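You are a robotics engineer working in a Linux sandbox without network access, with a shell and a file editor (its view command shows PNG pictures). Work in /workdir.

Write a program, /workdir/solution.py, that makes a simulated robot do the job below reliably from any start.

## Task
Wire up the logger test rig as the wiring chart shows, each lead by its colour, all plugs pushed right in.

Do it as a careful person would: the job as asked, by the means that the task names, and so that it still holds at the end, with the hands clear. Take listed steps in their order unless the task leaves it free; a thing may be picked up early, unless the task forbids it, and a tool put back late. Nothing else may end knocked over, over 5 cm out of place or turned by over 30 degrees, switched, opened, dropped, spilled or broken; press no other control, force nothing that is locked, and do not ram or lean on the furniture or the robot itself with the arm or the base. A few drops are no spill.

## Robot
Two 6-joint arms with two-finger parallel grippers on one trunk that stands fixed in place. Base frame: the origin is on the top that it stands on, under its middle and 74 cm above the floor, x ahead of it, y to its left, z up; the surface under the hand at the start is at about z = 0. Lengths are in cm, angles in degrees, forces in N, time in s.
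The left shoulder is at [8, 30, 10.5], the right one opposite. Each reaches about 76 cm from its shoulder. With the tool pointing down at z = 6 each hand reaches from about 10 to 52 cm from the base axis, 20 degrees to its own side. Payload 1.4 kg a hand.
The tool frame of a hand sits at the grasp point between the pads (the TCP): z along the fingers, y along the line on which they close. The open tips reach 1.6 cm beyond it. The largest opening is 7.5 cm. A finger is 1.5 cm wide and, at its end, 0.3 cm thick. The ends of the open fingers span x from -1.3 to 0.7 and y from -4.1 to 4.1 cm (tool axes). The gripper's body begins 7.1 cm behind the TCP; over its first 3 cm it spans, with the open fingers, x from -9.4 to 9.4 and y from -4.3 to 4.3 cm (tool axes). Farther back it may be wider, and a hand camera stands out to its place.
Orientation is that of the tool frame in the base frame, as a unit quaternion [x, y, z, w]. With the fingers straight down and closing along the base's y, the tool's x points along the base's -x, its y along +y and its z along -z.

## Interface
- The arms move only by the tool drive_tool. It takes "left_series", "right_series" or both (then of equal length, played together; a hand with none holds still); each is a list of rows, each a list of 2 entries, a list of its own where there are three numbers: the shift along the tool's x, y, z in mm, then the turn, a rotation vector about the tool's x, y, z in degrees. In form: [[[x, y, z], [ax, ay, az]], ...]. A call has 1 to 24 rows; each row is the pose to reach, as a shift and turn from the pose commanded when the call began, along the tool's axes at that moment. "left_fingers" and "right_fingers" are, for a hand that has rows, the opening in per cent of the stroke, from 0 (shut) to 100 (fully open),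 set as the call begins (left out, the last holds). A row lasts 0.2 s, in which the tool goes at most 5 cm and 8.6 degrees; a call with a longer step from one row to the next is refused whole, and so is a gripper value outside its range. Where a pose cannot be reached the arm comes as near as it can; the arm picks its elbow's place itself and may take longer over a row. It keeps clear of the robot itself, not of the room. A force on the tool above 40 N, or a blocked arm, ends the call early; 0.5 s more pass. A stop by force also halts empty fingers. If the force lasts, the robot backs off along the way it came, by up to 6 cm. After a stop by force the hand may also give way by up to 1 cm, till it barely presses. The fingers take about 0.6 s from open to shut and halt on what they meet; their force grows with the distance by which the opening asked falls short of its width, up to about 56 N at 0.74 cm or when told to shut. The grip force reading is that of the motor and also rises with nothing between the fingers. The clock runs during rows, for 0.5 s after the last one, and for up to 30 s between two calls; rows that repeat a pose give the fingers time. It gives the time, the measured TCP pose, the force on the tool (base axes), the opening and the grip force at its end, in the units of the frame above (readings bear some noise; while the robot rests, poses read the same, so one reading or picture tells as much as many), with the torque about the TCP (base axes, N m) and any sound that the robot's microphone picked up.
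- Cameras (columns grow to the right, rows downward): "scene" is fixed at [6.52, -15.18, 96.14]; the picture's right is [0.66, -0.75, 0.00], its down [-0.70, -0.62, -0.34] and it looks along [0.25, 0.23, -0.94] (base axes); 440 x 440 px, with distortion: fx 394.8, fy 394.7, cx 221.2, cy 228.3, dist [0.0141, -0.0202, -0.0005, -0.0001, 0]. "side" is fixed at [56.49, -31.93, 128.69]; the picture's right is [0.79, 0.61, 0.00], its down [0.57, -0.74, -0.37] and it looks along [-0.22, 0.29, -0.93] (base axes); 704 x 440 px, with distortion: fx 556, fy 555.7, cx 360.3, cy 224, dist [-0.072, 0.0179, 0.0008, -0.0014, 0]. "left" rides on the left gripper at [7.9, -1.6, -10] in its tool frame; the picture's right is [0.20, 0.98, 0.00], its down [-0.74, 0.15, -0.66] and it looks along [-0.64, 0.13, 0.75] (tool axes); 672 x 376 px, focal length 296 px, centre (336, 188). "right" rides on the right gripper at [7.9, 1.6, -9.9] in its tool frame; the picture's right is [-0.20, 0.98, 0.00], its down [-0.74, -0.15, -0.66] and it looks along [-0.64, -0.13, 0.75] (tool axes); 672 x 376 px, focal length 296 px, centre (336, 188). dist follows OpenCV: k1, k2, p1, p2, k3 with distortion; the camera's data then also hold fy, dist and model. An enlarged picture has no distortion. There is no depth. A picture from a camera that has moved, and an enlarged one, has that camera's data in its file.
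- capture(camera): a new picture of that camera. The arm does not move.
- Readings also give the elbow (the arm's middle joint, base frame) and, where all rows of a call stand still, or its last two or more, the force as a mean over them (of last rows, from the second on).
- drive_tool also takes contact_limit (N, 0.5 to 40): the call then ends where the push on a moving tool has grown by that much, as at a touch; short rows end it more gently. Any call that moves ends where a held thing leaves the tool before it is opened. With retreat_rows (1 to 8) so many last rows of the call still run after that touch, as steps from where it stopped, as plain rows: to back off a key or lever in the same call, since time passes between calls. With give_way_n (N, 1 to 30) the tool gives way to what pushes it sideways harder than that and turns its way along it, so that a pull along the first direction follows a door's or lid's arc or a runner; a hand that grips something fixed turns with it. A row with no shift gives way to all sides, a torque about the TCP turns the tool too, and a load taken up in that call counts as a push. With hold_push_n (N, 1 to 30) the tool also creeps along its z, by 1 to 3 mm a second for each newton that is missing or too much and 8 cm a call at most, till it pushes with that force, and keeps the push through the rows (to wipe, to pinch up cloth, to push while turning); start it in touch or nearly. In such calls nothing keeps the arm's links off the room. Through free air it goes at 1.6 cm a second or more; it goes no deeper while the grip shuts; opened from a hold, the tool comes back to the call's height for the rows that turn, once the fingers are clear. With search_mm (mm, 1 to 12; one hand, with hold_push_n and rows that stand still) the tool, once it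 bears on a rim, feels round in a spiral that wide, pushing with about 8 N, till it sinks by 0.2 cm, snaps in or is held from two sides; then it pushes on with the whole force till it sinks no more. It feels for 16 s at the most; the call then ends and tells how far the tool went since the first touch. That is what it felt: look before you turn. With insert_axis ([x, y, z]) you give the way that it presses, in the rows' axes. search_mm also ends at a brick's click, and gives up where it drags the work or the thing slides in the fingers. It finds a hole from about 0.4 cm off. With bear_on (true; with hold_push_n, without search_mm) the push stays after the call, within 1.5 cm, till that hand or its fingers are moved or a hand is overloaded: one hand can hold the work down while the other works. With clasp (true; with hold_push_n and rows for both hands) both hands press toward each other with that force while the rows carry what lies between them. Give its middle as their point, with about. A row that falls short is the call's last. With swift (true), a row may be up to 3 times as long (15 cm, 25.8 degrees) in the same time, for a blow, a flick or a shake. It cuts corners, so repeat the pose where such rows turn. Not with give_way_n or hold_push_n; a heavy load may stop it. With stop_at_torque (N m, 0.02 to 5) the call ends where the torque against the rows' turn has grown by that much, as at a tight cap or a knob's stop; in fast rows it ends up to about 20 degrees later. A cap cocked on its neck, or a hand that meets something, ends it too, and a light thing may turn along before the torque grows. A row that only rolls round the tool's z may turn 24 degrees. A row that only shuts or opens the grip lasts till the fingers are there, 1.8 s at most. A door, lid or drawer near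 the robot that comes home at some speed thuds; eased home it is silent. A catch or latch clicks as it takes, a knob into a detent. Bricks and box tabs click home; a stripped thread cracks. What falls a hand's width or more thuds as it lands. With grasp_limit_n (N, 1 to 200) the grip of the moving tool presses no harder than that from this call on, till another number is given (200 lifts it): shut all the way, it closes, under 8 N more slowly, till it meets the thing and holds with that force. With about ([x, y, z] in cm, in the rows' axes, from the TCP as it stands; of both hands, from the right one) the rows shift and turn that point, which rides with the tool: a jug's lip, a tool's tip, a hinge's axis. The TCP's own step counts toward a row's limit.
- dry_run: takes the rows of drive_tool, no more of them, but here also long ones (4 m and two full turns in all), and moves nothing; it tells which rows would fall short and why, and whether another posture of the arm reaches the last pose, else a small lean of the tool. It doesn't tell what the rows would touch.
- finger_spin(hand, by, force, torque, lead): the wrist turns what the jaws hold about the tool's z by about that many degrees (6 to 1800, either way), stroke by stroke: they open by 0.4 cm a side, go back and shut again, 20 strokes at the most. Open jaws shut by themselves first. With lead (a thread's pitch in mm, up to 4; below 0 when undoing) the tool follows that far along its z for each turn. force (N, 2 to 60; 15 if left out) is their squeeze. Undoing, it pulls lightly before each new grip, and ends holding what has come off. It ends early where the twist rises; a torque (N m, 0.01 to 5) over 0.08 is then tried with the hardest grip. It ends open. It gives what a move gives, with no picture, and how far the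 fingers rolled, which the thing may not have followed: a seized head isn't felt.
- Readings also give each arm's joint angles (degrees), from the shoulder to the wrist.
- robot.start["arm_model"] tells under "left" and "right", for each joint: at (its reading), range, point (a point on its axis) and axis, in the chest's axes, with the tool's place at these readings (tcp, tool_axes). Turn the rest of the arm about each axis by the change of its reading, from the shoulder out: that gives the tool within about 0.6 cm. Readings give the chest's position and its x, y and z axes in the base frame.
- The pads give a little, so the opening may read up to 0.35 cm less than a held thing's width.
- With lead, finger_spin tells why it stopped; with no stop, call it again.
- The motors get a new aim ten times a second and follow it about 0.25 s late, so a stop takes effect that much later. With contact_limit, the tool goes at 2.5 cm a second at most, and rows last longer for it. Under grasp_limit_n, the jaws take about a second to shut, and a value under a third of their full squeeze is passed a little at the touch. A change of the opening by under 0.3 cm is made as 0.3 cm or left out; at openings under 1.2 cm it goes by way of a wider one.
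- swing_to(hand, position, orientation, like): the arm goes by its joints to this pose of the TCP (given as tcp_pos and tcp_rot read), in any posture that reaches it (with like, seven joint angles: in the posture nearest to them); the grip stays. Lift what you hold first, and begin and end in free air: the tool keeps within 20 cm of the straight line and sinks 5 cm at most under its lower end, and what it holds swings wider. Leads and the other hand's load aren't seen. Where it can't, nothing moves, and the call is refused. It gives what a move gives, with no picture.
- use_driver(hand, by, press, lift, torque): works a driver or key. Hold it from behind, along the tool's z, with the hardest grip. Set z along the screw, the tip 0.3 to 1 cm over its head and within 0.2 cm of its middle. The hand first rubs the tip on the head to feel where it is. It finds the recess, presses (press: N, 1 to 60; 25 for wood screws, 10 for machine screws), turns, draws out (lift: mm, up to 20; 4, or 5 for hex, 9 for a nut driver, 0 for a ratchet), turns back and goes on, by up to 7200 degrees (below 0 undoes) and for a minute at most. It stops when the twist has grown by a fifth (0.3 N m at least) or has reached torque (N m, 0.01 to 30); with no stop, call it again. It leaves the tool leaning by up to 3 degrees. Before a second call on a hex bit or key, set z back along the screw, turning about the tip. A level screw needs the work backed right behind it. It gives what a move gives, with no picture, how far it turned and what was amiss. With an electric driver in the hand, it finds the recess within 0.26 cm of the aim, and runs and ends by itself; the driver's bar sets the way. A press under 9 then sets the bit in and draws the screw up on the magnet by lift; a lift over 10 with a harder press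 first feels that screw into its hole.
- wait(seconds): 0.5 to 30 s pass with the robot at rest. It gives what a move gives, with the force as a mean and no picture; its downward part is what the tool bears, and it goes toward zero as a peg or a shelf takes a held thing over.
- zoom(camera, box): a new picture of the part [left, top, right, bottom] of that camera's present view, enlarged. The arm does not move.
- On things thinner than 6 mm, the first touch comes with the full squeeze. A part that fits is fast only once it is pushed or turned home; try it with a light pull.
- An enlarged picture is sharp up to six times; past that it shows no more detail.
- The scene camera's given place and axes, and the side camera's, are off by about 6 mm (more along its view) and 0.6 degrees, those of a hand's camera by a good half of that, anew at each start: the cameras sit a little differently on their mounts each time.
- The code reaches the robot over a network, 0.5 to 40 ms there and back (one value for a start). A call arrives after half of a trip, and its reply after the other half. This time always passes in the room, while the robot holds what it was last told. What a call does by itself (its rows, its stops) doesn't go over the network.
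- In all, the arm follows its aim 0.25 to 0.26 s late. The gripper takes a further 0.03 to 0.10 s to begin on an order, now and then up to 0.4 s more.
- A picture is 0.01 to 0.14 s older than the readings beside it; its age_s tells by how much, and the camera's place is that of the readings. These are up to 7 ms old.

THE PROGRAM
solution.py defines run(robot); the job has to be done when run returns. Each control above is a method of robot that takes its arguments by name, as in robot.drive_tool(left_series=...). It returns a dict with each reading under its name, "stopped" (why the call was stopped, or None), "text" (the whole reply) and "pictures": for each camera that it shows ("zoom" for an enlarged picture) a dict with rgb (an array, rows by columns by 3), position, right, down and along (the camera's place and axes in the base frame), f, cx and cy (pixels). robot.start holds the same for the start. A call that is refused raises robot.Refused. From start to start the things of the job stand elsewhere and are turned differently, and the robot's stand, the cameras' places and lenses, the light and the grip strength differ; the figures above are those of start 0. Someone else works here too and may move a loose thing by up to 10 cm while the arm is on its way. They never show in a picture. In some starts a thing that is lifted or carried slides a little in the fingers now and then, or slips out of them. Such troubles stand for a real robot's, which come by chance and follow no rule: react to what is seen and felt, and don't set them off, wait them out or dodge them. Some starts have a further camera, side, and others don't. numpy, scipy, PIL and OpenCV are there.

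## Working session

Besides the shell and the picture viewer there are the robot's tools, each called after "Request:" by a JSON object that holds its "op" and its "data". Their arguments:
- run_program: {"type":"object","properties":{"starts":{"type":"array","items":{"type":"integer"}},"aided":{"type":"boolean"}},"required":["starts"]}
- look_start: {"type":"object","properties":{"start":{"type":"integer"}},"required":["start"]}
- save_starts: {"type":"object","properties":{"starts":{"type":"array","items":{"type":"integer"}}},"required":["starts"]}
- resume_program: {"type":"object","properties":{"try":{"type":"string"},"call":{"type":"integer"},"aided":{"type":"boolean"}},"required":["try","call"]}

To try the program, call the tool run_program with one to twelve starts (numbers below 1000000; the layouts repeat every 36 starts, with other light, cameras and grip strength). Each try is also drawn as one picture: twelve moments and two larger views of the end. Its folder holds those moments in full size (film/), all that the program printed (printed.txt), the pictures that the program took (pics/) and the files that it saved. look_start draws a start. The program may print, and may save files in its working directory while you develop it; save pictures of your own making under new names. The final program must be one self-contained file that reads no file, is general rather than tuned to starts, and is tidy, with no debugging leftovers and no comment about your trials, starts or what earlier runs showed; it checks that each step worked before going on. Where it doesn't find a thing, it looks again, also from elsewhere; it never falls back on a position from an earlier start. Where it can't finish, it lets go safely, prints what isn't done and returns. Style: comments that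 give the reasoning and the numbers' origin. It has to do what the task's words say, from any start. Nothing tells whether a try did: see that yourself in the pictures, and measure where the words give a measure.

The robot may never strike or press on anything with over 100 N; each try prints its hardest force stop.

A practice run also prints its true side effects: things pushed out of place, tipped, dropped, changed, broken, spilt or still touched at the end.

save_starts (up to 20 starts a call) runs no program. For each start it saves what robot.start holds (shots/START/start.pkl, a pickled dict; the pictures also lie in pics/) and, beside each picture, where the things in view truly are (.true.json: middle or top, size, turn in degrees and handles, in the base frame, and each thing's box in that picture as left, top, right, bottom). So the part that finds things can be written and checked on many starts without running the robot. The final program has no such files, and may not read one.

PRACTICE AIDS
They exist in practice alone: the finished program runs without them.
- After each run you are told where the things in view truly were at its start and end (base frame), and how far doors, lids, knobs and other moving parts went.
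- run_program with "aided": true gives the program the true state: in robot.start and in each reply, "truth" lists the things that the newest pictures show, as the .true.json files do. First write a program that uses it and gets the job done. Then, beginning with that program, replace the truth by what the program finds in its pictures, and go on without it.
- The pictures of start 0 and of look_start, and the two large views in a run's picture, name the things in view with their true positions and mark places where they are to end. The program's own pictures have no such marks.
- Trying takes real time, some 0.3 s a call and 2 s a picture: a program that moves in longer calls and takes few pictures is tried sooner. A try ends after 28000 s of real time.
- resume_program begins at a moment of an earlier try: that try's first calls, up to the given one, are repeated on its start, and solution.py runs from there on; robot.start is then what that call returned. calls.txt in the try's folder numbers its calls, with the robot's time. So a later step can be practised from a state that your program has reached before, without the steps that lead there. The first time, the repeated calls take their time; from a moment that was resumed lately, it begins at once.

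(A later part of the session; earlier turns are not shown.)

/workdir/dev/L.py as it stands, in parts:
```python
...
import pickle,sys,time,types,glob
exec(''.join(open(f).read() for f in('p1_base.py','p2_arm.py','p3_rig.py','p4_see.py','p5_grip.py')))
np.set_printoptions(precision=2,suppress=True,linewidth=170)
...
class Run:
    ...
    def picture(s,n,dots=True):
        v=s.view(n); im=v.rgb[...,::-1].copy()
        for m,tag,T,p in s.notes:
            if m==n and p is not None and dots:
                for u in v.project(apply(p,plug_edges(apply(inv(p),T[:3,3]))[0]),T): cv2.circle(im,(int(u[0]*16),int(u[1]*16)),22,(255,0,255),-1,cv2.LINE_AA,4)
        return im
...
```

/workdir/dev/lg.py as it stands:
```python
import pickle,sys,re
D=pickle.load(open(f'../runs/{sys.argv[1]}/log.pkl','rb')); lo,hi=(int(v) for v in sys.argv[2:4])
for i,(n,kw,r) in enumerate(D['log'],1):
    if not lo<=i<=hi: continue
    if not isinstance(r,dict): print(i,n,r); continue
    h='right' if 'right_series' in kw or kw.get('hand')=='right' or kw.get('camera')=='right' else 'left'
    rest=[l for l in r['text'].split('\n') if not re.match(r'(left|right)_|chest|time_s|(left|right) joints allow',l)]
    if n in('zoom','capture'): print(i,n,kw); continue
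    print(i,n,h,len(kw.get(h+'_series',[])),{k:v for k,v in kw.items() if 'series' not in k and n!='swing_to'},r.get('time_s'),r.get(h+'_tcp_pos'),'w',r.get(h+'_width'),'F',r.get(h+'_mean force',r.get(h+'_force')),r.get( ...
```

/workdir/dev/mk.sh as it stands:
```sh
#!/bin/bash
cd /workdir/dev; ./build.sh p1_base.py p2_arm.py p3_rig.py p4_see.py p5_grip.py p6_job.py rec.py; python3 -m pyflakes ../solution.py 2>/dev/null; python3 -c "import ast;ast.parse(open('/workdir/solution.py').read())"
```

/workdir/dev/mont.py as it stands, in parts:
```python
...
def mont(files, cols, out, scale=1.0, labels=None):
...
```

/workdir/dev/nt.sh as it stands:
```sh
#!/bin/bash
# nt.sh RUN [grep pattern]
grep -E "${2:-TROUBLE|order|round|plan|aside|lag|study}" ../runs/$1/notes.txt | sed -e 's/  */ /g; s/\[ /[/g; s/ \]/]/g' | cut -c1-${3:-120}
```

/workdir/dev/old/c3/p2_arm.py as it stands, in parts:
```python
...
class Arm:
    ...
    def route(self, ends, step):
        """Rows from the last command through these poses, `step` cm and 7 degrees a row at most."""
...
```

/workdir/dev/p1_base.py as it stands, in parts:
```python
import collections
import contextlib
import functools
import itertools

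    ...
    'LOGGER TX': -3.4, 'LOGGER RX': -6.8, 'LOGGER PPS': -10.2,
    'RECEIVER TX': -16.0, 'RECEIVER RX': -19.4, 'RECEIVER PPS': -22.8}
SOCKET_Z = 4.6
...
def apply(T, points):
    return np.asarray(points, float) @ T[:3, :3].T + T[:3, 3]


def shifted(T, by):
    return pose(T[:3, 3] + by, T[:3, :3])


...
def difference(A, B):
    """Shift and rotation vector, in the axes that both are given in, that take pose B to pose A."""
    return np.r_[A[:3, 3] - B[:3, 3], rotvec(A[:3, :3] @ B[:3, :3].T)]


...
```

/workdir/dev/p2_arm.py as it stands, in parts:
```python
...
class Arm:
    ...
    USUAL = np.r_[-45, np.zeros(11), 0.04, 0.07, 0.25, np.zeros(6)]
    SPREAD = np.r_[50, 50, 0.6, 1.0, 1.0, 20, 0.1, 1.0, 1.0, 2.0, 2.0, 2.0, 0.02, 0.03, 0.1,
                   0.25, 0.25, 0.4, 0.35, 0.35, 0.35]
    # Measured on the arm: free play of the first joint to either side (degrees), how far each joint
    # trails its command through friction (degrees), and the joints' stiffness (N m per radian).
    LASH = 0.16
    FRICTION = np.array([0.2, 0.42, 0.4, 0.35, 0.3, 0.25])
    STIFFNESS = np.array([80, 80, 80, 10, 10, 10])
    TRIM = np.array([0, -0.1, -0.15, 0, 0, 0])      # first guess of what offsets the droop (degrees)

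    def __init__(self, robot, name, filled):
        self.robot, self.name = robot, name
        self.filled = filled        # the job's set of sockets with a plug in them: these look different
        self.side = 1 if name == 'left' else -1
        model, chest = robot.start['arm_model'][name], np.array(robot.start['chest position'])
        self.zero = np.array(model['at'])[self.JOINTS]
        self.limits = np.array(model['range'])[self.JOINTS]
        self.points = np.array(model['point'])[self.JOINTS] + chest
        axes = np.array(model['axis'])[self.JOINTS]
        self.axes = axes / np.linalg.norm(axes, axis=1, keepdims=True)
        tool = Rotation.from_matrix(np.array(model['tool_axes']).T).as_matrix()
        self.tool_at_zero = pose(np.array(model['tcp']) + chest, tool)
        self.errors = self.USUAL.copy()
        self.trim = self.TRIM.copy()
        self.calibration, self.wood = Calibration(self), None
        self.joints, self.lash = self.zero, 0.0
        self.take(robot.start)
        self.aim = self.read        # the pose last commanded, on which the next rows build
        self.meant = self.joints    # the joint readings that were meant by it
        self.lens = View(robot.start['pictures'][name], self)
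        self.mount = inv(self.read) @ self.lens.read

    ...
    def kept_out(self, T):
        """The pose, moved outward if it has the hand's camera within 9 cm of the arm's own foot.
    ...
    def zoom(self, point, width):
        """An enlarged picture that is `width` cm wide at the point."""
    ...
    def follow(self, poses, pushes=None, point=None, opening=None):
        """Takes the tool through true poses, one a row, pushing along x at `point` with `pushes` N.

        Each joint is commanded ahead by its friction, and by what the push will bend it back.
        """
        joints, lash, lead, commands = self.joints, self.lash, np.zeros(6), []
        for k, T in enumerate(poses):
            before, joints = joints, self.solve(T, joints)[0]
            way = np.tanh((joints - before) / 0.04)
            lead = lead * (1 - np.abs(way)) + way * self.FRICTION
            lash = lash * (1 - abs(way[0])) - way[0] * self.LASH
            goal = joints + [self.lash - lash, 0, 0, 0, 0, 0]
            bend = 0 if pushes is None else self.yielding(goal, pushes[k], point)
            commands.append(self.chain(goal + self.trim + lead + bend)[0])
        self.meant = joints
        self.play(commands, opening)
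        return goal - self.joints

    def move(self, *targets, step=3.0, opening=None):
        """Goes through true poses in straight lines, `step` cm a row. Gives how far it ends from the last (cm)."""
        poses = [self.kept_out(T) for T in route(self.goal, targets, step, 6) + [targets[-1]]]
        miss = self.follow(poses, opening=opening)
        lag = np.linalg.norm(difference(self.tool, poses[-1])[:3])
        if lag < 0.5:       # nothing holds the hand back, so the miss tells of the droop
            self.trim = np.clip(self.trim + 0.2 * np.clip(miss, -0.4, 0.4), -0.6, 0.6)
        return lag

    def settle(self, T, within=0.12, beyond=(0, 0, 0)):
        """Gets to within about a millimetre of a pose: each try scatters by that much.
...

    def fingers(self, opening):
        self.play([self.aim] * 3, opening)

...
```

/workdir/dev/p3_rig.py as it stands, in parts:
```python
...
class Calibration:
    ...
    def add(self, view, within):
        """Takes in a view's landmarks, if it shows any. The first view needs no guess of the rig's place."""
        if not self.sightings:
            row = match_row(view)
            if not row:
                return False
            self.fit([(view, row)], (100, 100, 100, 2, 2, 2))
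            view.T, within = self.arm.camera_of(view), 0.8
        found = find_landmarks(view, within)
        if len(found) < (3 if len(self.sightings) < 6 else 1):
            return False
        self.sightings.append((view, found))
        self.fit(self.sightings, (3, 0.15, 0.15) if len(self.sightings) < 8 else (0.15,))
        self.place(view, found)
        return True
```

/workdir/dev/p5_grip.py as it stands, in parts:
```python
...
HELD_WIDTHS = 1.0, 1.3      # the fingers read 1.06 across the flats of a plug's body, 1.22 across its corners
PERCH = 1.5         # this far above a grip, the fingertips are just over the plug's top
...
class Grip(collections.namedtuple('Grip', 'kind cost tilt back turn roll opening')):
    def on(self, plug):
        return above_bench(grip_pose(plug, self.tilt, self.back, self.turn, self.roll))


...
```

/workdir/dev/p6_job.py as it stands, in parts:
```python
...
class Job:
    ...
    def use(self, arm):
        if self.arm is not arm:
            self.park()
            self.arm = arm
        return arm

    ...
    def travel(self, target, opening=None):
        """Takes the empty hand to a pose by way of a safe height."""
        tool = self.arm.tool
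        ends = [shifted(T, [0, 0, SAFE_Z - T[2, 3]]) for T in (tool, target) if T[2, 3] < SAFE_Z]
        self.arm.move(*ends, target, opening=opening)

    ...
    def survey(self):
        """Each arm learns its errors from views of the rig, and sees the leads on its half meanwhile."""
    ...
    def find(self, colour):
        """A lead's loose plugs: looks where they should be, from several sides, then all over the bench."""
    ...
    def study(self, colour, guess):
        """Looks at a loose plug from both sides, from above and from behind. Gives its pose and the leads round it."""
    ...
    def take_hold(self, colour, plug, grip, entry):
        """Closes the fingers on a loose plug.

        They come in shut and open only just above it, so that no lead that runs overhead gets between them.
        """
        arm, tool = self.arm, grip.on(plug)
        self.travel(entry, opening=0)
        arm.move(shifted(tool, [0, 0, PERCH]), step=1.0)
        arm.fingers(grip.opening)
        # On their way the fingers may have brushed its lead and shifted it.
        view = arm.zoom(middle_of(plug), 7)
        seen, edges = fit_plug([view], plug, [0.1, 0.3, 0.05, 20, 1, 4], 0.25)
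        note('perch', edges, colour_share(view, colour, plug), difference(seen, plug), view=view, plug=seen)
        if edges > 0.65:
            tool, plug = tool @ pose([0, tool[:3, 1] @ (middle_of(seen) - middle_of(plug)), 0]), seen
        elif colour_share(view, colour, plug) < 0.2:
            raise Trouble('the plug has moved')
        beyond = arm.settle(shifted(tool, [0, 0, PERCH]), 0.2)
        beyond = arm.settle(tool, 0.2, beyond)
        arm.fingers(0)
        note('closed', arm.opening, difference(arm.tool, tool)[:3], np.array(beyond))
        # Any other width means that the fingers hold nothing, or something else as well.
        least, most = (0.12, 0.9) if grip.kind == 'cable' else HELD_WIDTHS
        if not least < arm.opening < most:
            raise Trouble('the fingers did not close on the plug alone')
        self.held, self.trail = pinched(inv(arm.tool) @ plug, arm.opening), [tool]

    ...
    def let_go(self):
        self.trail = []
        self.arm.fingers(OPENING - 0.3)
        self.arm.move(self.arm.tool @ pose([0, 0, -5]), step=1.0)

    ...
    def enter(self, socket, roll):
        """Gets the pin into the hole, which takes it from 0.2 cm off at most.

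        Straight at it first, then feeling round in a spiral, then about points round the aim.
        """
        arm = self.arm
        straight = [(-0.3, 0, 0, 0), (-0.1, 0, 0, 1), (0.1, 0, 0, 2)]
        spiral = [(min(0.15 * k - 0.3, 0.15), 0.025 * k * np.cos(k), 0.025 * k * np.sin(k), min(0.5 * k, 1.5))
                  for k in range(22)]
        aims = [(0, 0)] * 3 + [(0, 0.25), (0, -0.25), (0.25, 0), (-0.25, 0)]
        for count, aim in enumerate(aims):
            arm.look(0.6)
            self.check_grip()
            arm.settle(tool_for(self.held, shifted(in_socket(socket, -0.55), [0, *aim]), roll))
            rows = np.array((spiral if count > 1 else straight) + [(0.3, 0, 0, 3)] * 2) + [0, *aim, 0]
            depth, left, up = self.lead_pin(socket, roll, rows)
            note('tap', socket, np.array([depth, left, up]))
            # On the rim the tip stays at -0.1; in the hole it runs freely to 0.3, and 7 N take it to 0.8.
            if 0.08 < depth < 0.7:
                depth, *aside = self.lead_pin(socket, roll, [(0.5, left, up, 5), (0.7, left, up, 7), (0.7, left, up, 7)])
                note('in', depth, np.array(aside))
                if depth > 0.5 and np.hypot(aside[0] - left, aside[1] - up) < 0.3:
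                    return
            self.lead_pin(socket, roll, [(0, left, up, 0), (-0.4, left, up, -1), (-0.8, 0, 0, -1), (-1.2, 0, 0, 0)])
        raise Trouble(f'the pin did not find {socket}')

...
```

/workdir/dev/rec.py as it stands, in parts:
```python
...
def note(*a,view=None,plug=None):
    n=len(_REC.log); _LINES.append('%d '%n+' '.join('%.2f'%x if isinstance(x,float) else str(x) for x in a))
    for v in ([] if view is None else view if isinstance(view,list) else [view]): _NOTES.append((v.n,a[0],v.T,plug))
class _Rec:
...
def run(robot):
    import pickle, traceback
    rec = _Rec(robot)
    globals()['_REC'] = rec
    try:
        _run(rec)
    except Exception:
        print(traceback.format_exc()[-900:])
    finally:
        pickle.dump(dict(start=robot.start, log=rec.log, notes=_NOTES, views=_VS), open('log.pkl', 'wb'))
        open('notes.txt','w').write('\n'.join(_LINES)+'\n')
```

```bash
cd /workdir/dev && python3 - <<'EOF'
s=open('p3_rig.py').read()
s=s.replace("""        self.sightings.append((view, found))
""","""        kept = copy.copy(view)
        kept.rgb = None     # only its geometry is needed from here on
        self.sightings.append((kept, found))
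""")
open('p3_rig.py','w').write(s)
s=open('p1_base.py').read()
s=s.replace("import contextlib\n","import contextlib\nimport copy\n")
open('p1_base.py','w').write(s)
s=open('rec.py').read()
s=s.replace("""        pickle.dump(dict(start""","""        import resource; note('memory',resource.getrusage(resource.RUSAGE_SELF).ru_maxrss//1000,'cpu',resource.getrusage(resource.RUSAGE_SELF).ru_utime)
        pickle.dump(dict(start""")
s=s.replace("""    for v in ([] if""","""    open('notes.txt','a').write(_LINES[-1]+'\\n')
    for v in ([] if""")
open('rec.py','w').write(s)
EOF
./nt.sh 017_start17 'closed|perch|lag|TROUBLE|tap|study' 130 | sed -n '/^349/,$p;' | head -5;  ./nt.sh 017_start17 '.' 130 | awk '$1>=335 && $1<=700' | grep -v -E ' (push|in|room|way) '
```

```text
349 study black [-10.4 8.28 0.61] 60.11 0.02 0.88 1.00
353 perch 0.93 0.73 [0.03 -0.12 -0.09 -0.28 0.45 -0.66]
356 closed 0.00 [0.12 -0.05 0.11] [0 0 0]
356 TROUBLE black the fingers did not close on the plug alone
375 study black [-10.26 8.23 0.5] 62.17 0.02 0.78 1.00
336 find black [(1.45, [-9.8, 9.3]), (1.42, [-8.0, 7.6])]
349 study black [-10.4 8.28 0.61] 60.11 0.02 0.88 1.00
349 plan SUPPLY GND right cable [35. 6. 0. 0. 2.6] cost 1.80 2.65
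353 perch 0.93 0.73 [0.03 -0.12 -0.09 -0.28 0.45 -0.66]
356 closed 0.00 [0.12 -0.05 0.11] [0 0 0]
356 TROUBLE black the fingers did not close on the plug alone
362 find black [(1.44, [-9.8, 9.4]), (1.43, [-8.0, 7.6])]
375 study black [-10.26 8.23 0.5] 62.17 0.02 0.78 1.00
375 plan SUPPLY GND right plugging [35. 1.8 0. 0. 2.6] cost 2.66 2.66
379 perch 0.96 0.78 [-0.05 -0.05 0.03 0.27 1.77 -0.21]
382 closed 1.18 [0.1 0. 0.09] [0 0 0]
390 grip 0.89 [0.07 -0.02 0.04 -0.75 -1.86 -2.31]
407 grip 0.86 [-0.04 0.06 -0.02 -0.51 -0.28 0.95]
410 tap SUPPLY GND [0.3 -0.12 0.08]
420 inspect SUPPLY GND 1.30 0.89 0.98
423 find black [(1.44, [-3.6, 6.4])]
436 study black [-4.15 5.31 0.84] 75.43 -0.15 0.80 1.00
436 plan LOGGER GND right plugging [35. 1.8 0. 0. 2.6] cost 0.00 0.00
440 perch 0.90 0.79 [0.06 -0.05 -0.04 -1.58 0.13 -1.26]
444 closed 1.22 [0.11 -0.01 -0.02] [-0.3 0.22 -0.16]
450 grip 0.91 [0. -0.03 0.04 0.75 2.97 -0.3]
455 lag 0.71 [-5.07 4.61 8.77]
456 lag 0.75 [-5.03 5.71 8.71]
457 lag 0.86 [-4.99 6.82 8.65]
458 lag 0.77 [-4.99 6.82 7.2]
459 lag 0.75 [-4.99 6.82 5.75]
461 grip 0.93 [-0. 0.02 -0. 0.04 0.01 0.34]
467 tap LOGGER GND [-0.02 -0.7 -0.42]
470 grip 0.93 [0. 0. -0. 0.02 0.01 -0.07]
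476 tap LOGGER GND [-0.01 -0.64 -0.26]
479 grip 0.92 [0. 0. -0. 0.04 -0.03 -0.05]
485 tap LOGGER GND [-0.03 -0.64 -0.32]
488 grip 0.92 [-0.01 0.01 0. 0.15 -0.02 -0.05]
494 tap LOGGER GND [-0.07 -0.63 0.03]
497 grip 0.92 [0. 0. -0. 0.13 -0.03 -0.02]
503 tap LOGGER GND [-0.06 -0.62 -0.52]
506 grip 0.92 [-0.02 0.01 0.01 0.1 -0.03 -0.07]
512 tap LOGGER GND [0.28 -0.01 0.06]
522 inspect LOGGER GND 1.39 0.68 0.98
525 inspect LOGGER GND 1.42 0.68 0.99
528 inspect LOGGER GND 1.40 0.73 0.98
531 find yellow [(1.47, [-4.7, 13.3]), (1.45, [-4.6, 17.2]), (1.06, [-8.8, 13.6])]
543 study yellow [-6.03 13.31 0.62] -1.19 0.02 0.81 1.00
543 plan LOGGER SCL left plugging [35. 1.8 0. 0. 2.6] cost 0.00 0.00
547 perch 0.84 0.54 [-0.07 0.03 -0.03 0.53 0.69 -0.22]
550 closed 1.22 [0.09 -0.04 -0.11] [0 0 0]
556 grip 0.79 [0.04 0.1 0. 1.65 -0.14 0.48]
563 lag 0.76 [-5.75 1.9 8.61]
564 lag 1.60 [-4.92 -0.08 8.62]
565 lag 1.44 [-4.92 -0.08 7.17]
566 lag 1.24 [-4.92 -0.08 5.72]
568 grip 0.76 [-0.03 -0.01 -0.01 0.04 0.01 -0.07]
574 tap LOGGER SCL [-0.08 1.04 -0.54]
577 grip 0.83 [0.02 -0. -0.01 0.13 -0.05 -0.24]
583 tap LOGGER SCL [-0.01 0.88 -0.6]
586 grip 0.82 [-0.01 -0. 0.01 0. -0.01 -0.09]
592 tap LOGGER SCL [0.28 0.09 0.07]
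603 inspect LOGGER SCL 1.30 0.91 1.00
607 find yellow [(1.51, [-4.6, 17.5]), (1.02, [-9.1, 13.3]), (0.8, [-2.2, -1.1])]
619 study yellow [-5.65 16.77 0.6] 34.83 0.02 0.79 1.00
619 plan SENSOR SCL left cable [35. 6. 0. -14. 2.6] cost 1.90 2.95
623 perch 0.93 1.00 [-0.08 -0.11 -0.02 0.01 0.6 -0.4]
626 closed 0.00 [-0.04 -0.05 -0.13] [0 0 0]
626 TROUBLE yellow the fingers did not close on the plug alone
631 find yellow [(1.54, [-4.7, 17.5]), (0.79, [-2.3, -0.4])]
643 study yellow [-5.68 16.81 0.58] 33.23 0.02 0.86 1.00
643 plan SENSOR SCL left plugging [42. 2.1 0. -16. 2.6] cost 2.56 3.03
647 perch 0.96 1.00 [-0.1 -0.08 -0.04 0.03 0.66 -0.23]
650 closed 1.06 [0.2 -0.05 0.22] [0 0 0]
657 grip 0.91 [-0.05 0.1 0.06 -0.02 -0.46 0.73]
666 grip 0.86 [0.01 0. -0.01 0.24 -0.03 -0.02]
668 tap SENSOR SCL [0.32 0.11 0.06]
677 inspect SENSOR SCL 1.29 0.80 1.00
680 find blue [(1.55, [6.8, 34.4]), (1.51, [7.0, 38.4])]
692 study blue [5.46 34.49 0.66] -1.94 0.02 0.91 1.00
692 plan SENSOR SDA left plugging [35. 1.8 0. -16. 2.6] cost 0.47 0.65
696 perch 1.00 0.80 [-0.07 -0.07 -0.05 0.12 0.58 -0.1]
699 closed 1.08 [0.05 -0. 0.16] [0 0 0]
```

```bash
cd /workdir/dev && python3 L.py 017_start17 2 0.9 338,353,460,567,609,623; python3 lg.py 017_start17 353 358; python3 lg.py 017_start17 562 574 | cut -c1-150
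```

```text
353 zoom {'camera': 'right', 'box': [288, 119, 400, 181]}
354 drive_tool right 2 {} 368.5 [27.26, 2.21, 3.99] w 2.6 F [-0.8, 0.2, -0.7]   
355 drive_tool right 5 {} 370.1 [27.37, 2.13, 2.57] w 2.6 F [-0.4, -0.1, 1.0]   
356 drive_tool right 3 {'right_fingers': 0.0} 371.4 [27.41, 2.11, 2.55] w 0.0 F [-0.28, 0.28, 0.93]   
357 drive_tool right 3 {'right_fingers': 30.66666666666667} 372.8 [27.41, 2.1, 2.46] w 2.3 F [-0.4, -0.32, 0.89]   
358 drive_tool right 7 {} 374.7 [26.04, -0.55, 6.37] w 2.3 F [0.4, 0.9, -1.9]   
562 drive_tool left 3 {} 609.5 [32.84, 1.74, 8.83] w 1.22 F [-1.5, 3.6, -1.5]   ['stops so far: 1']
563 drive_tool left 3 {} 610.6 [33.66, 0.06, 8.6] w 1.22 F [-1.3, 2.5, -0.8]   ['stops so far: 1']
564 drive_tool left 3 {} 611.8 [34.49, -1.02, 8.43] w 1.22 F [-1.1, 4.0, -0.3]   ['stops so far: 1']
565 drive_tool left 3 {} 612.9 [34.54, -1.12, 7.22] w 1.22 F [0.5, 2.6, -0.3]   ['stops so far: 1']
566 drive_tool left 3 {} 614.0 [34.59, -1.32, 5.87] w 1.22 F [0.5, 2.1, 0.4]   ['stops so far: 1']
567 capture {'camera': 'left'}
568 zoom {'camera': 'left', 'box': [273, 118, 398, 187]}
569 drive_tool left 4 {} 616.1 [35.79, -1.26, 5.78] w 1.22 F [-1.3, 2.6, -0.7]   ['stops so far: 1']
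570 drive_tool left 3 {} 617.2 [35.92, -1.71, 5.86] w 1.22 F [-2.1, 4.5, 0.5]   ['stops so far: 1']
571 drive_tool left 3 {} 618.4 [35.97, -1.89, 6.0] w 1.22 F [-0.3, 4.3, -0.6]   ['stops so far: 1']
572 drive_tool left 2 {} 619.3 [35.98, -2.01, 5.94] w 1.22 F [0.5, 5.0, -0.7]   ['stops so far: 1']
573 drive_tool left 2 {} 620.3 [35.98, -1.99, 5.99] w 1.22 F [1.0, 2.4, 0.1]   ['stops so far: 1']
574 drive_tool left 5 {} 621.8 [36.58, -1.31, 5.55] w 1.22 F [-5.0, 1.3, 0.1]   ['stops so far: 1']
```

View /workdir/dev/v/a.png

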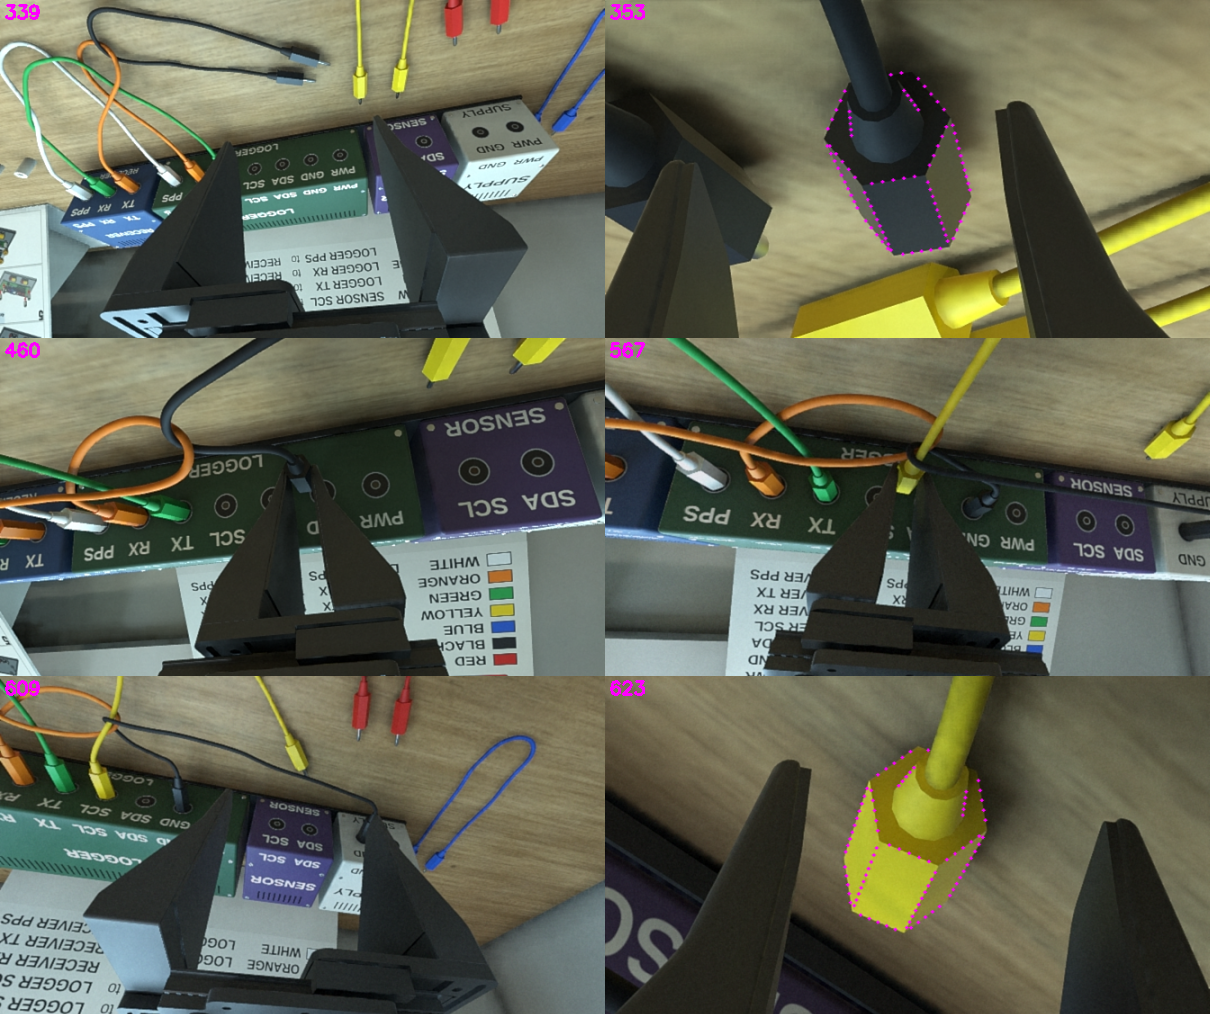

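```bash
cd /workdir/dev && cat build.sh && cat > x8.py <<'EOF'


def run(robot):
    job = Job(robot)
    job.survey()
    for colour, tilt, back, dz, limit in (('white', 35, 6, 0, None), ('white', 20, 4.8, 0, None), ('green', 0, 4.8, 0, None), ('orange', 20, 4.8, -0.25, None), ('orange', 20, 4.0, 0, None), ('green', 20, 4.8, -0.1, 0.2)):
        try:
            guess = job.find(colour)[0]
            job.use(job.arms[1]); arm = job.arm
            plug, clutter = job.study(colour, guess)
            grip = Grip('cable', 0, tilt, back, 0, 0, 2.6)
            tool = shifted(grip.on(plug), [0, 0, dz])
            job.travel(shifted(tool, [0, 0, 3]), opening=2.6)
            arm.settle(tool, 0.2)
            note('at', difference(arm.tool, tool)[:3])
            v = arm.zoom(apply(plug, [-4, 0, 0]), 7)
            arm.fingers(limit or 0)
            note('closed', colour, tilt, back, dz, arm.opening, arm.reply['right_gripper_force'], view=v)
            note('x', view=arm.zoom(apply(plug, [-4, 0, 0]), 7))
            arm.move(shifted(tool, [-1, 0, 1.5]), step=1)
            note('lifted', arm.opening, view=arm.zoom(apply(plug, [-5, 0, 1]), 7))
            arm.move(tool, step=1)
            job.let_go()
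        except job.mishaps as t:
            note('TROUBLE', t)
EOF
./build.sh p1_base.py p2_arm.py p3_rig.py p4_see.py p5_grip.py p6_job.py x8.py rec.py
```

```text
#!/bin/bash
cd /workdir/dev; cat "$@" > ../solution.py
```

Request:
{"op": "run_program", "data": {"starts": [0], "aided": true}}

```text
start 0: the program ran to its end; ended at 164 s after 185 calls; force stops 0; side effects: none; picture: runs/018_start0/film.png
truly, at the start (base frame, cm): red patch lead middle [26.1, 23.4, 0.3]; red patch plug middle [36.5, 24.6, 0.6], turned -95.0 degrees; red patch plug middle [36.2, 20.6, 0.6], turned -95.0 degrees; black patch lead middle [29.1, 7.3, 0.3]; black patch plug middle [39.5, 8.0, 0.6], turned -98.0 degrees; black patch plug middle [39.3, 4.0, 0.6], turned -99.0 degrees; blue patch lead middle [29.3, 32.4, 0.3]; blue patch plug middle [39.7, 34.4, 0.6], turned -90.0 degrees; blue patch plug middle [39.7, 30.4, 0.6], turned -90.0 degrees; yellow patch lead middle [26.5, 15.0, 0.3]; yellow patch plug middle [37.2, 16.4, 0.6], turned -87.0 degrees; yellow patch plug middle [36.3, 12.9, 0.6], turned -92.0 degrees; green patch lead middle [26.7, -19.4, 0.3]; green patch plug middle [37.2, -20.2, 0.6], turned -105.0 degrees; green patch plug middle [36.1, -24.1, 0.6], turned -105.0 degrees; orange patch lead middle [25.7, -3.8, 0.3]
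truly, at the end (base frame, cm): red patch lead middle [26.1, 23.4, 0.3]; red patch plug middle [36.5, 24.6, 0.6], turned -95.0 degrees; red patch plug middle [36.2, 20.6, 0.6], turned -95.0 degrees; black patch lead middle [29.1, 7.3, 0.3]; black patch plug middle [39.5, 8.0, 0.6], turned -98.0 degrees; black patch plug middle [39.3, 4.0, 0.6], turned -99.0 degrees; blue patch lead middle [29.3, 32.4, 0.3]; blue patch plug middle [39.7, 34.4, 0.6], turned -90.0 degrees; blue patch plug middle [39.7, 30.4, 0.6], turned -90.0 degrees; yellow patch lead middle [26.5, 15.0, 0.3]; yellow patch plug middle [37.2, 16.4, 0.6], turned -87.0 degrees; yellow patch plug middle [36.3, 12.9, 0.6], turned -92.0 degrees; green patch lead middle [26.5, -19.7, 0.3]; green patch plug middle [37.0, -20.2, 0.6], turned -105.0 degrees; green patch plug middle [36.1, -24.0, 0.6], turned -105.0 degrees; orange patch lead middle [25.6, -3.6, 0.3]
```

```bash
cd /workdir/dev; ./nt.sh 018_start0 'TROUBLE|closed|lifted| at |memory'; python3 - <<'EOF'
from L import *
R=Run('018_start0'); N=[n for n,t,_,_ in R.notes if t in('closed','x','lifted')]
mont([R.picture(n) for n in N],3,'v/a.png',0.5,N)
EOF
```

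```text
48 at [-0.07 -0.04 0.03]
50 closed white 35 6 0 0.06 56.40
53 lifted 0.06
73 at [-0.03 0.09 0.03]
75 closed white 20 4.80 0 0.20 55.70
78 lifted 0.20
98 at [0.08 -0. 0.1]
100 closed green 0 4.80 0 0.41 56.20
103 lifted 0.41
127 at [0. 0.04 0.2]
129 closed orange 20 4.80 -0.25 0.12 56.20
132 lifted 0.12
152 at [-0.04 0.03 0.03]
154 closed orange 20 4.00 0 0.14 56.30
157 lifted 0.09
177 at [0.02 0. -0.03]
179 closed green 20 4.80 -0.10 0.32 5.60
182 lifted 0.32
185 memory 269 cpu 17.47
```

View /workdir/dev/v/a.png

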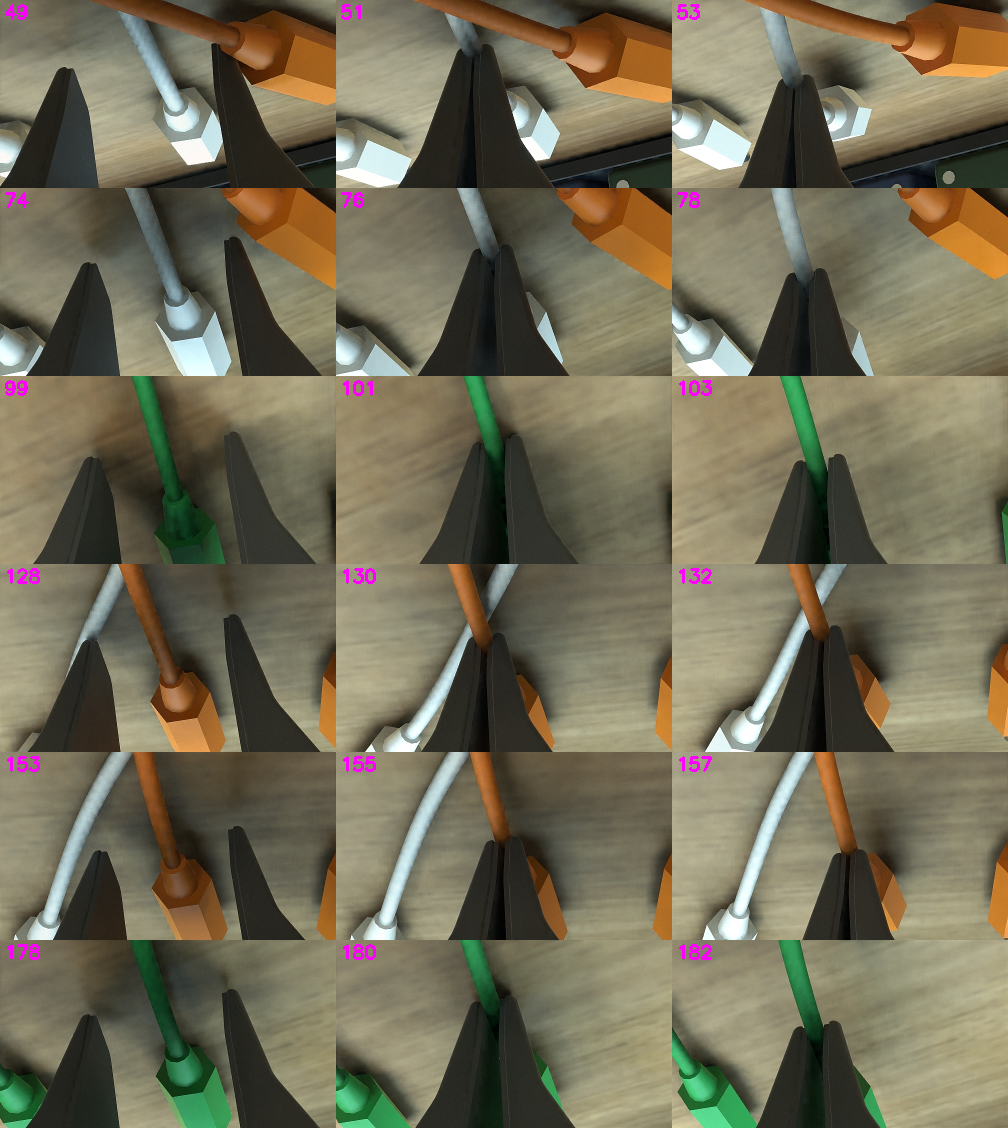

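```bash
cd /workdir/dev && python3 - <<'EOF'
s=open('p2_arm.py').read()
i=s.index("    def move(self"); j=s.index("    def fingers(self")
s=s[:i]+'''    def move(self, *targets, step=3.0, opening=None, strain=0):
        """Goes through true poses in straight lines, `step` cm a row. Gives how far it ends from the last (cm)."""
        self.strain = strain
        poses = [self.kept_out(T) for T in route(self.goal, targets, step, 6) + [targets[-1]]]
        miss = self.follow(poses, opening=opening)
        lag = np.linalg.norm(difference(self.tool, poses[-1])[:3])
        if lag < 0.5 and not np.any(strain):       # nothing holds the hand back, so the miss tells of the droop
            self.trim = np.clip(self.trim + 0.2 * np.clip(miss, -0.4, 0.4), -0.6, 0.6)
        return lag

    def settle(self, T, within=0.12):
        """Gets to within about a millimetre of a pose: each try scatters by that much.

        Where a lead holds the hand off, the joints are commanded beyond the pose, till the next plain move.
        """
        for _ in range(5):
            lag = self.move(T, step=0.5, strain=self.strain)
            if lag < within:
                break
            if lag > 0.3:
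                self.strain = np.clip(self.strain + 0.8 * (self.meant - self.joints), -self.STRAIN, self.STRAIN)

'''+s[j:]
s=s.replace("goal + self.trim + lead + bend","goal + self.trim + self.strain + lead + bend")
s=s.replace("""        self.trim = self.TRIM.copy()
""","""        self.trim, self.strain = self.TRIM.copy(), 0
""")
s=s.replace("""offsets the droop (degrees)
""","""offsets the droop (degrees)
    STRAIN = np.array([2, 2, 2, 5, 5, 5])           # how far some 6 N at the fingertips bend the joints
""")
open('p2_arm.py','w').write(s)
s=open('p6_job.py').read()
s=s.replace("""        beyond = arm.settle(shifted(tool, [0, 0, PERCH]), 0.2)
        beyond = arm.settle(tool, 0.2, beyond)
        arm.fingers(0)
        note('closed', arm.opening, difference(arm.tool, tool)[:3], np.array(beyond))
        # Any other width means that the fingers hold nothing, or something else as well.
        least, most = (0.12, 0.9) if grip.kind == 'cable' else HELD_WIDTHS
""","""        arm.settle(shifted(tool, [0, 0, PERCH]), 0.2)
        arm.settle(tool, 0.2)
        # A cable is held gently, and then reads 0.3. Other widths mean nothing, or something else as well.
        squeeze, least, most = (0.1, 0.15, 0.9) if grip.kind == 'cable' else (0, *HELD_WIDTHS)
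        arm.fingers(squeeze)
        note('closed', arm.opening, difference(arm.tool, tool)[:3], np.array(arm.strain))
""")
s=s.replace("note('tap', socket, np.array([depth, left, up]))","note('tap', socket, np.array([depth, left, up]), np.array(arm.strain))")
open('p6_job.py','w').write(s)
EOF
./mk.sh; for s in 0 5; do ./nt.sh 017_start$s 'closed|lag|TROUBLE|tap|inspect' 70 | awk '{printf "%s | ", $0} END {print ""}' | sed -e 's/inspect/i/g; s/closed/c/g; s/RECEIVER/R/g; s/LOGGER/L/g; s/\[0 0 0\]//g' | cut -c1-3000; done
```

```text
53 c 1.22 [0.01 0.03 -0.04]  | 70 tap R RX [0.3 -0.05 0.1] | 79 i R RX 1.27 0.92 1.00 | 101 c 1.22 [-0.03 0.03 -0.04]  | 119 tap R PPS [0.32 -0.04 0.11] | 128 i R PPS 1.30 0.88 0.97 | 150 c 1.22 [0.03 0.01 0.06]  | 166 tap L PPS [0.31 -0.07 0.07] | 176 i L PPS 1.31 0.88 0.94 | 201 c 1.07 [-0. -0.05 0.04]  | 219 tap R TX [0.32 -0.05 0.07] | 228 i R TX 1.33 0.85 1.00 | 252 c 1.22 [-0.02 0.03 0.03]  | 269 tap L RX [0.28 -0.05 0.1] | 279 i L RX 1.29 0.91 1.00 | 301 c 1.22 [0.03 -0.05 -0.]  | 325 tap L TX [0.29 -0.06 0.12] | 335 i L TX 1.30 0.91 1.00 | 358 c 1.22 [-0.06 -0.03 0.01]  | 377 tap L SCL [0.32 -0.06 0.07] | 387 i L SCL 1.31 0.93 1.00 | 409 c 1.22 [0.02 -0.04 0.]  | 427 tap SENSOR SCL [0.33 -0.05 0.12] | 437 i SENSOR SCL 1.30 0.88 1.00 | 459 c 1.22 [-0.04 -0.01 0.07]  | 475 tap L GND [0.3 -0.06 0.1] | 484 i L GND 1.43 0.70 0.97 | 506 c 1.22 [-0.12 0.03 -0.11]  | 525 tap L PWR [0.31 -0.05 0.09] | 534 i L PWR 1.31 0.90 1.00 | 556 c 1.22 [-0. -0.08 0.]  | 574 tap SENSOR SDA [0.33 -0.02 0.1] | 584 i SENSOR SDA 1.32 0.89 1.00 | 606 c 1.22 [-0.01 -0.03 -0.06]  | 630 tap L SDA [0.3 -0.05 0.11] | 639 i L SDA 1.33 0.92 1.00 | 661 c 1.22 [-0.05 -0.01 -0.13]  | 680 tap SUPPLY PWR [0.3 -0. 0.12] | 690 i SUPPLY PWR 1.34 0.87 1.00 | 720 c 1.16 [0.21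 -0.3 0.15] [-1.04 0.41 -1.5] | 743 tap SUPPLY GND [0.37 -0.02 0.12] | 752 i SUPPLY GND 1.31 0.86 0.96 | 755 i SUPPLY PWR 1.33 0.88 1.00 | 758 i SUPPLY GND 1.33 0.85 0.97 | 761 i SENSOR SDA 1.29 0.89 1.00 | 764 i SENSOR SCL 1.30 0.89 1.00 | 767 i L PWR 1.32 0.89 1.00 | 770 i L GND 1.43 0.71 0.97 | 773 i L SDA 1.26 0.93 1.00 | 776 i L SCL 1.25 0.90 1.00 | 780 i L TX 1.29 0.92 1.00 | 783 i L RX 1.30 0.89 0.99 | 786 i L PPS 1.33 0.88 0.94 | 789 i R TX 1.32 0.84 1.00 | 792 i R RX 1.34 0.89 1.00 | 795 i R PPS 1.32 0.88 0.97 | 
54 c 1.22 [0.03 -0.05 -0.]  | 71 tap R RX [0.28 -0.04 0.09] | 80 i R RX 1.27 0.91 1.00 | 102 c 1.22 [0.08 0.1 -0.04]  | 123 tap R PPS [0.3 -0.02 0.09] | 132 i R PPS 1.31 0.90 0.98 | 157 c 1.05 [0.03 -0.02 -0.1]  | 176 tap L PPS [0.28 -0.06 0.07] | 185 i L PPS 1.30 0.85 0.98 | 207 c 1.22 [0.12 0.07 0.13]  | 225 tap R TX [0.22 -0.07 0.11] | 234 i R TX 1.30 0.87 0.98 | 257 c 1.22 [0.05 0.04 0.04]  | 275 tap L RX [0.19 -0.09 0.1] | 284 i L RX 1.28 0.87 1.00 | 306 c 1.22 [-0.04 0.09 -0.04]  | 328 tap L TX [0.21 -0.1 0.08] | 337 i L TX 1.28 0.91 1.00 | 360 c 1.22 [-0.09 -0.07 -0.06]  | 378 tap SUPPLY PWR [0.31 -0.02 0.19] | 387 i SUPPLY PWR 1.33 0.88 1.00 | 412 c 1.22 [0.04 -0. 0.05]  | 435 tap SUPPLY GND [0.33 0.02 0.17] | 444 i SUPPLY GND 1.33 0.84 0.99 | 466 c 1.22 [0.12 -0.02 0.15]  | 488 tap L GND [0.3 -0.02 0.14] | 499 i L GND 1.44 0.70 0.98 | 502 i L GND 1.40 0.79 0.96 | 527 c 1.22 [-0.03 0.01 0.1]  | 544 tap SENSOR SCL [0.35 -0.01 0.13] | 553 i SENSOR SCL 1.28 0.91 1.00 | 577 c 1.05 [0.12 0.02 0.08]  | 589 lag 1.15 [-4.74 0.05 8.9] | 590 lag 0.97 [-4.74 0.05 7.45] | 591 lag 1.05 [-4.74 0.05 6.] | 599 tap L SCL [-0.47 -0.37 -0.] | 604 tap L SCL [0.25 -0.13 0.08] | 614 i L SCL 1.29 0.83 1.00 | 637 c 1.22 [0.04 -0.01 0.09]  | 657 tap L PWR [0.3 -0.03 0.14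] | 667 i L PWR 1.28 0.90 1.00 | 689 c 1.22 [0.01 0.13 -0.01]  | 711 tap SENSOR SDA [0.29 0. 0.17] | 720 i SENSOR SDA 1.29 0.91 1.00 | 742 c 1.22 [0.13 -0.06 0.01]  | 766 tap L SDA [0.29 -0.03 0.14] | 776 i L SDA 1.34 0.92 1.00 | 780 i SUPPLY PWR 1.32 0.87 1.00 | 783 i SUPPLY GND 1.29 0.89 0.98 | 786 i SENSOR SDA 1.30 0.90 1.00 | 789 i SENSOR SCL 1.31 0.92 0.99 | 792 i L PWR 1.32 0.91 1.00 | 796 i L GND 1.28 0.87 0.97 | 799 i L SDA 1.34 0.90 1.00 | 802 i L SCL 1.34 0.85 1.00 | 805 i L TX 1.31 0.88 1.00 | 808 i L RX 1.33 0.88 1.00 | 811 i L PPS 1.34 0.86 0.98 | 814 i R TX 1.34 0.87 0.99 | 817 i R RX 1.33 0.89 1.00 | 820 i R PPS 1.30 0.89 0.95 | 
```

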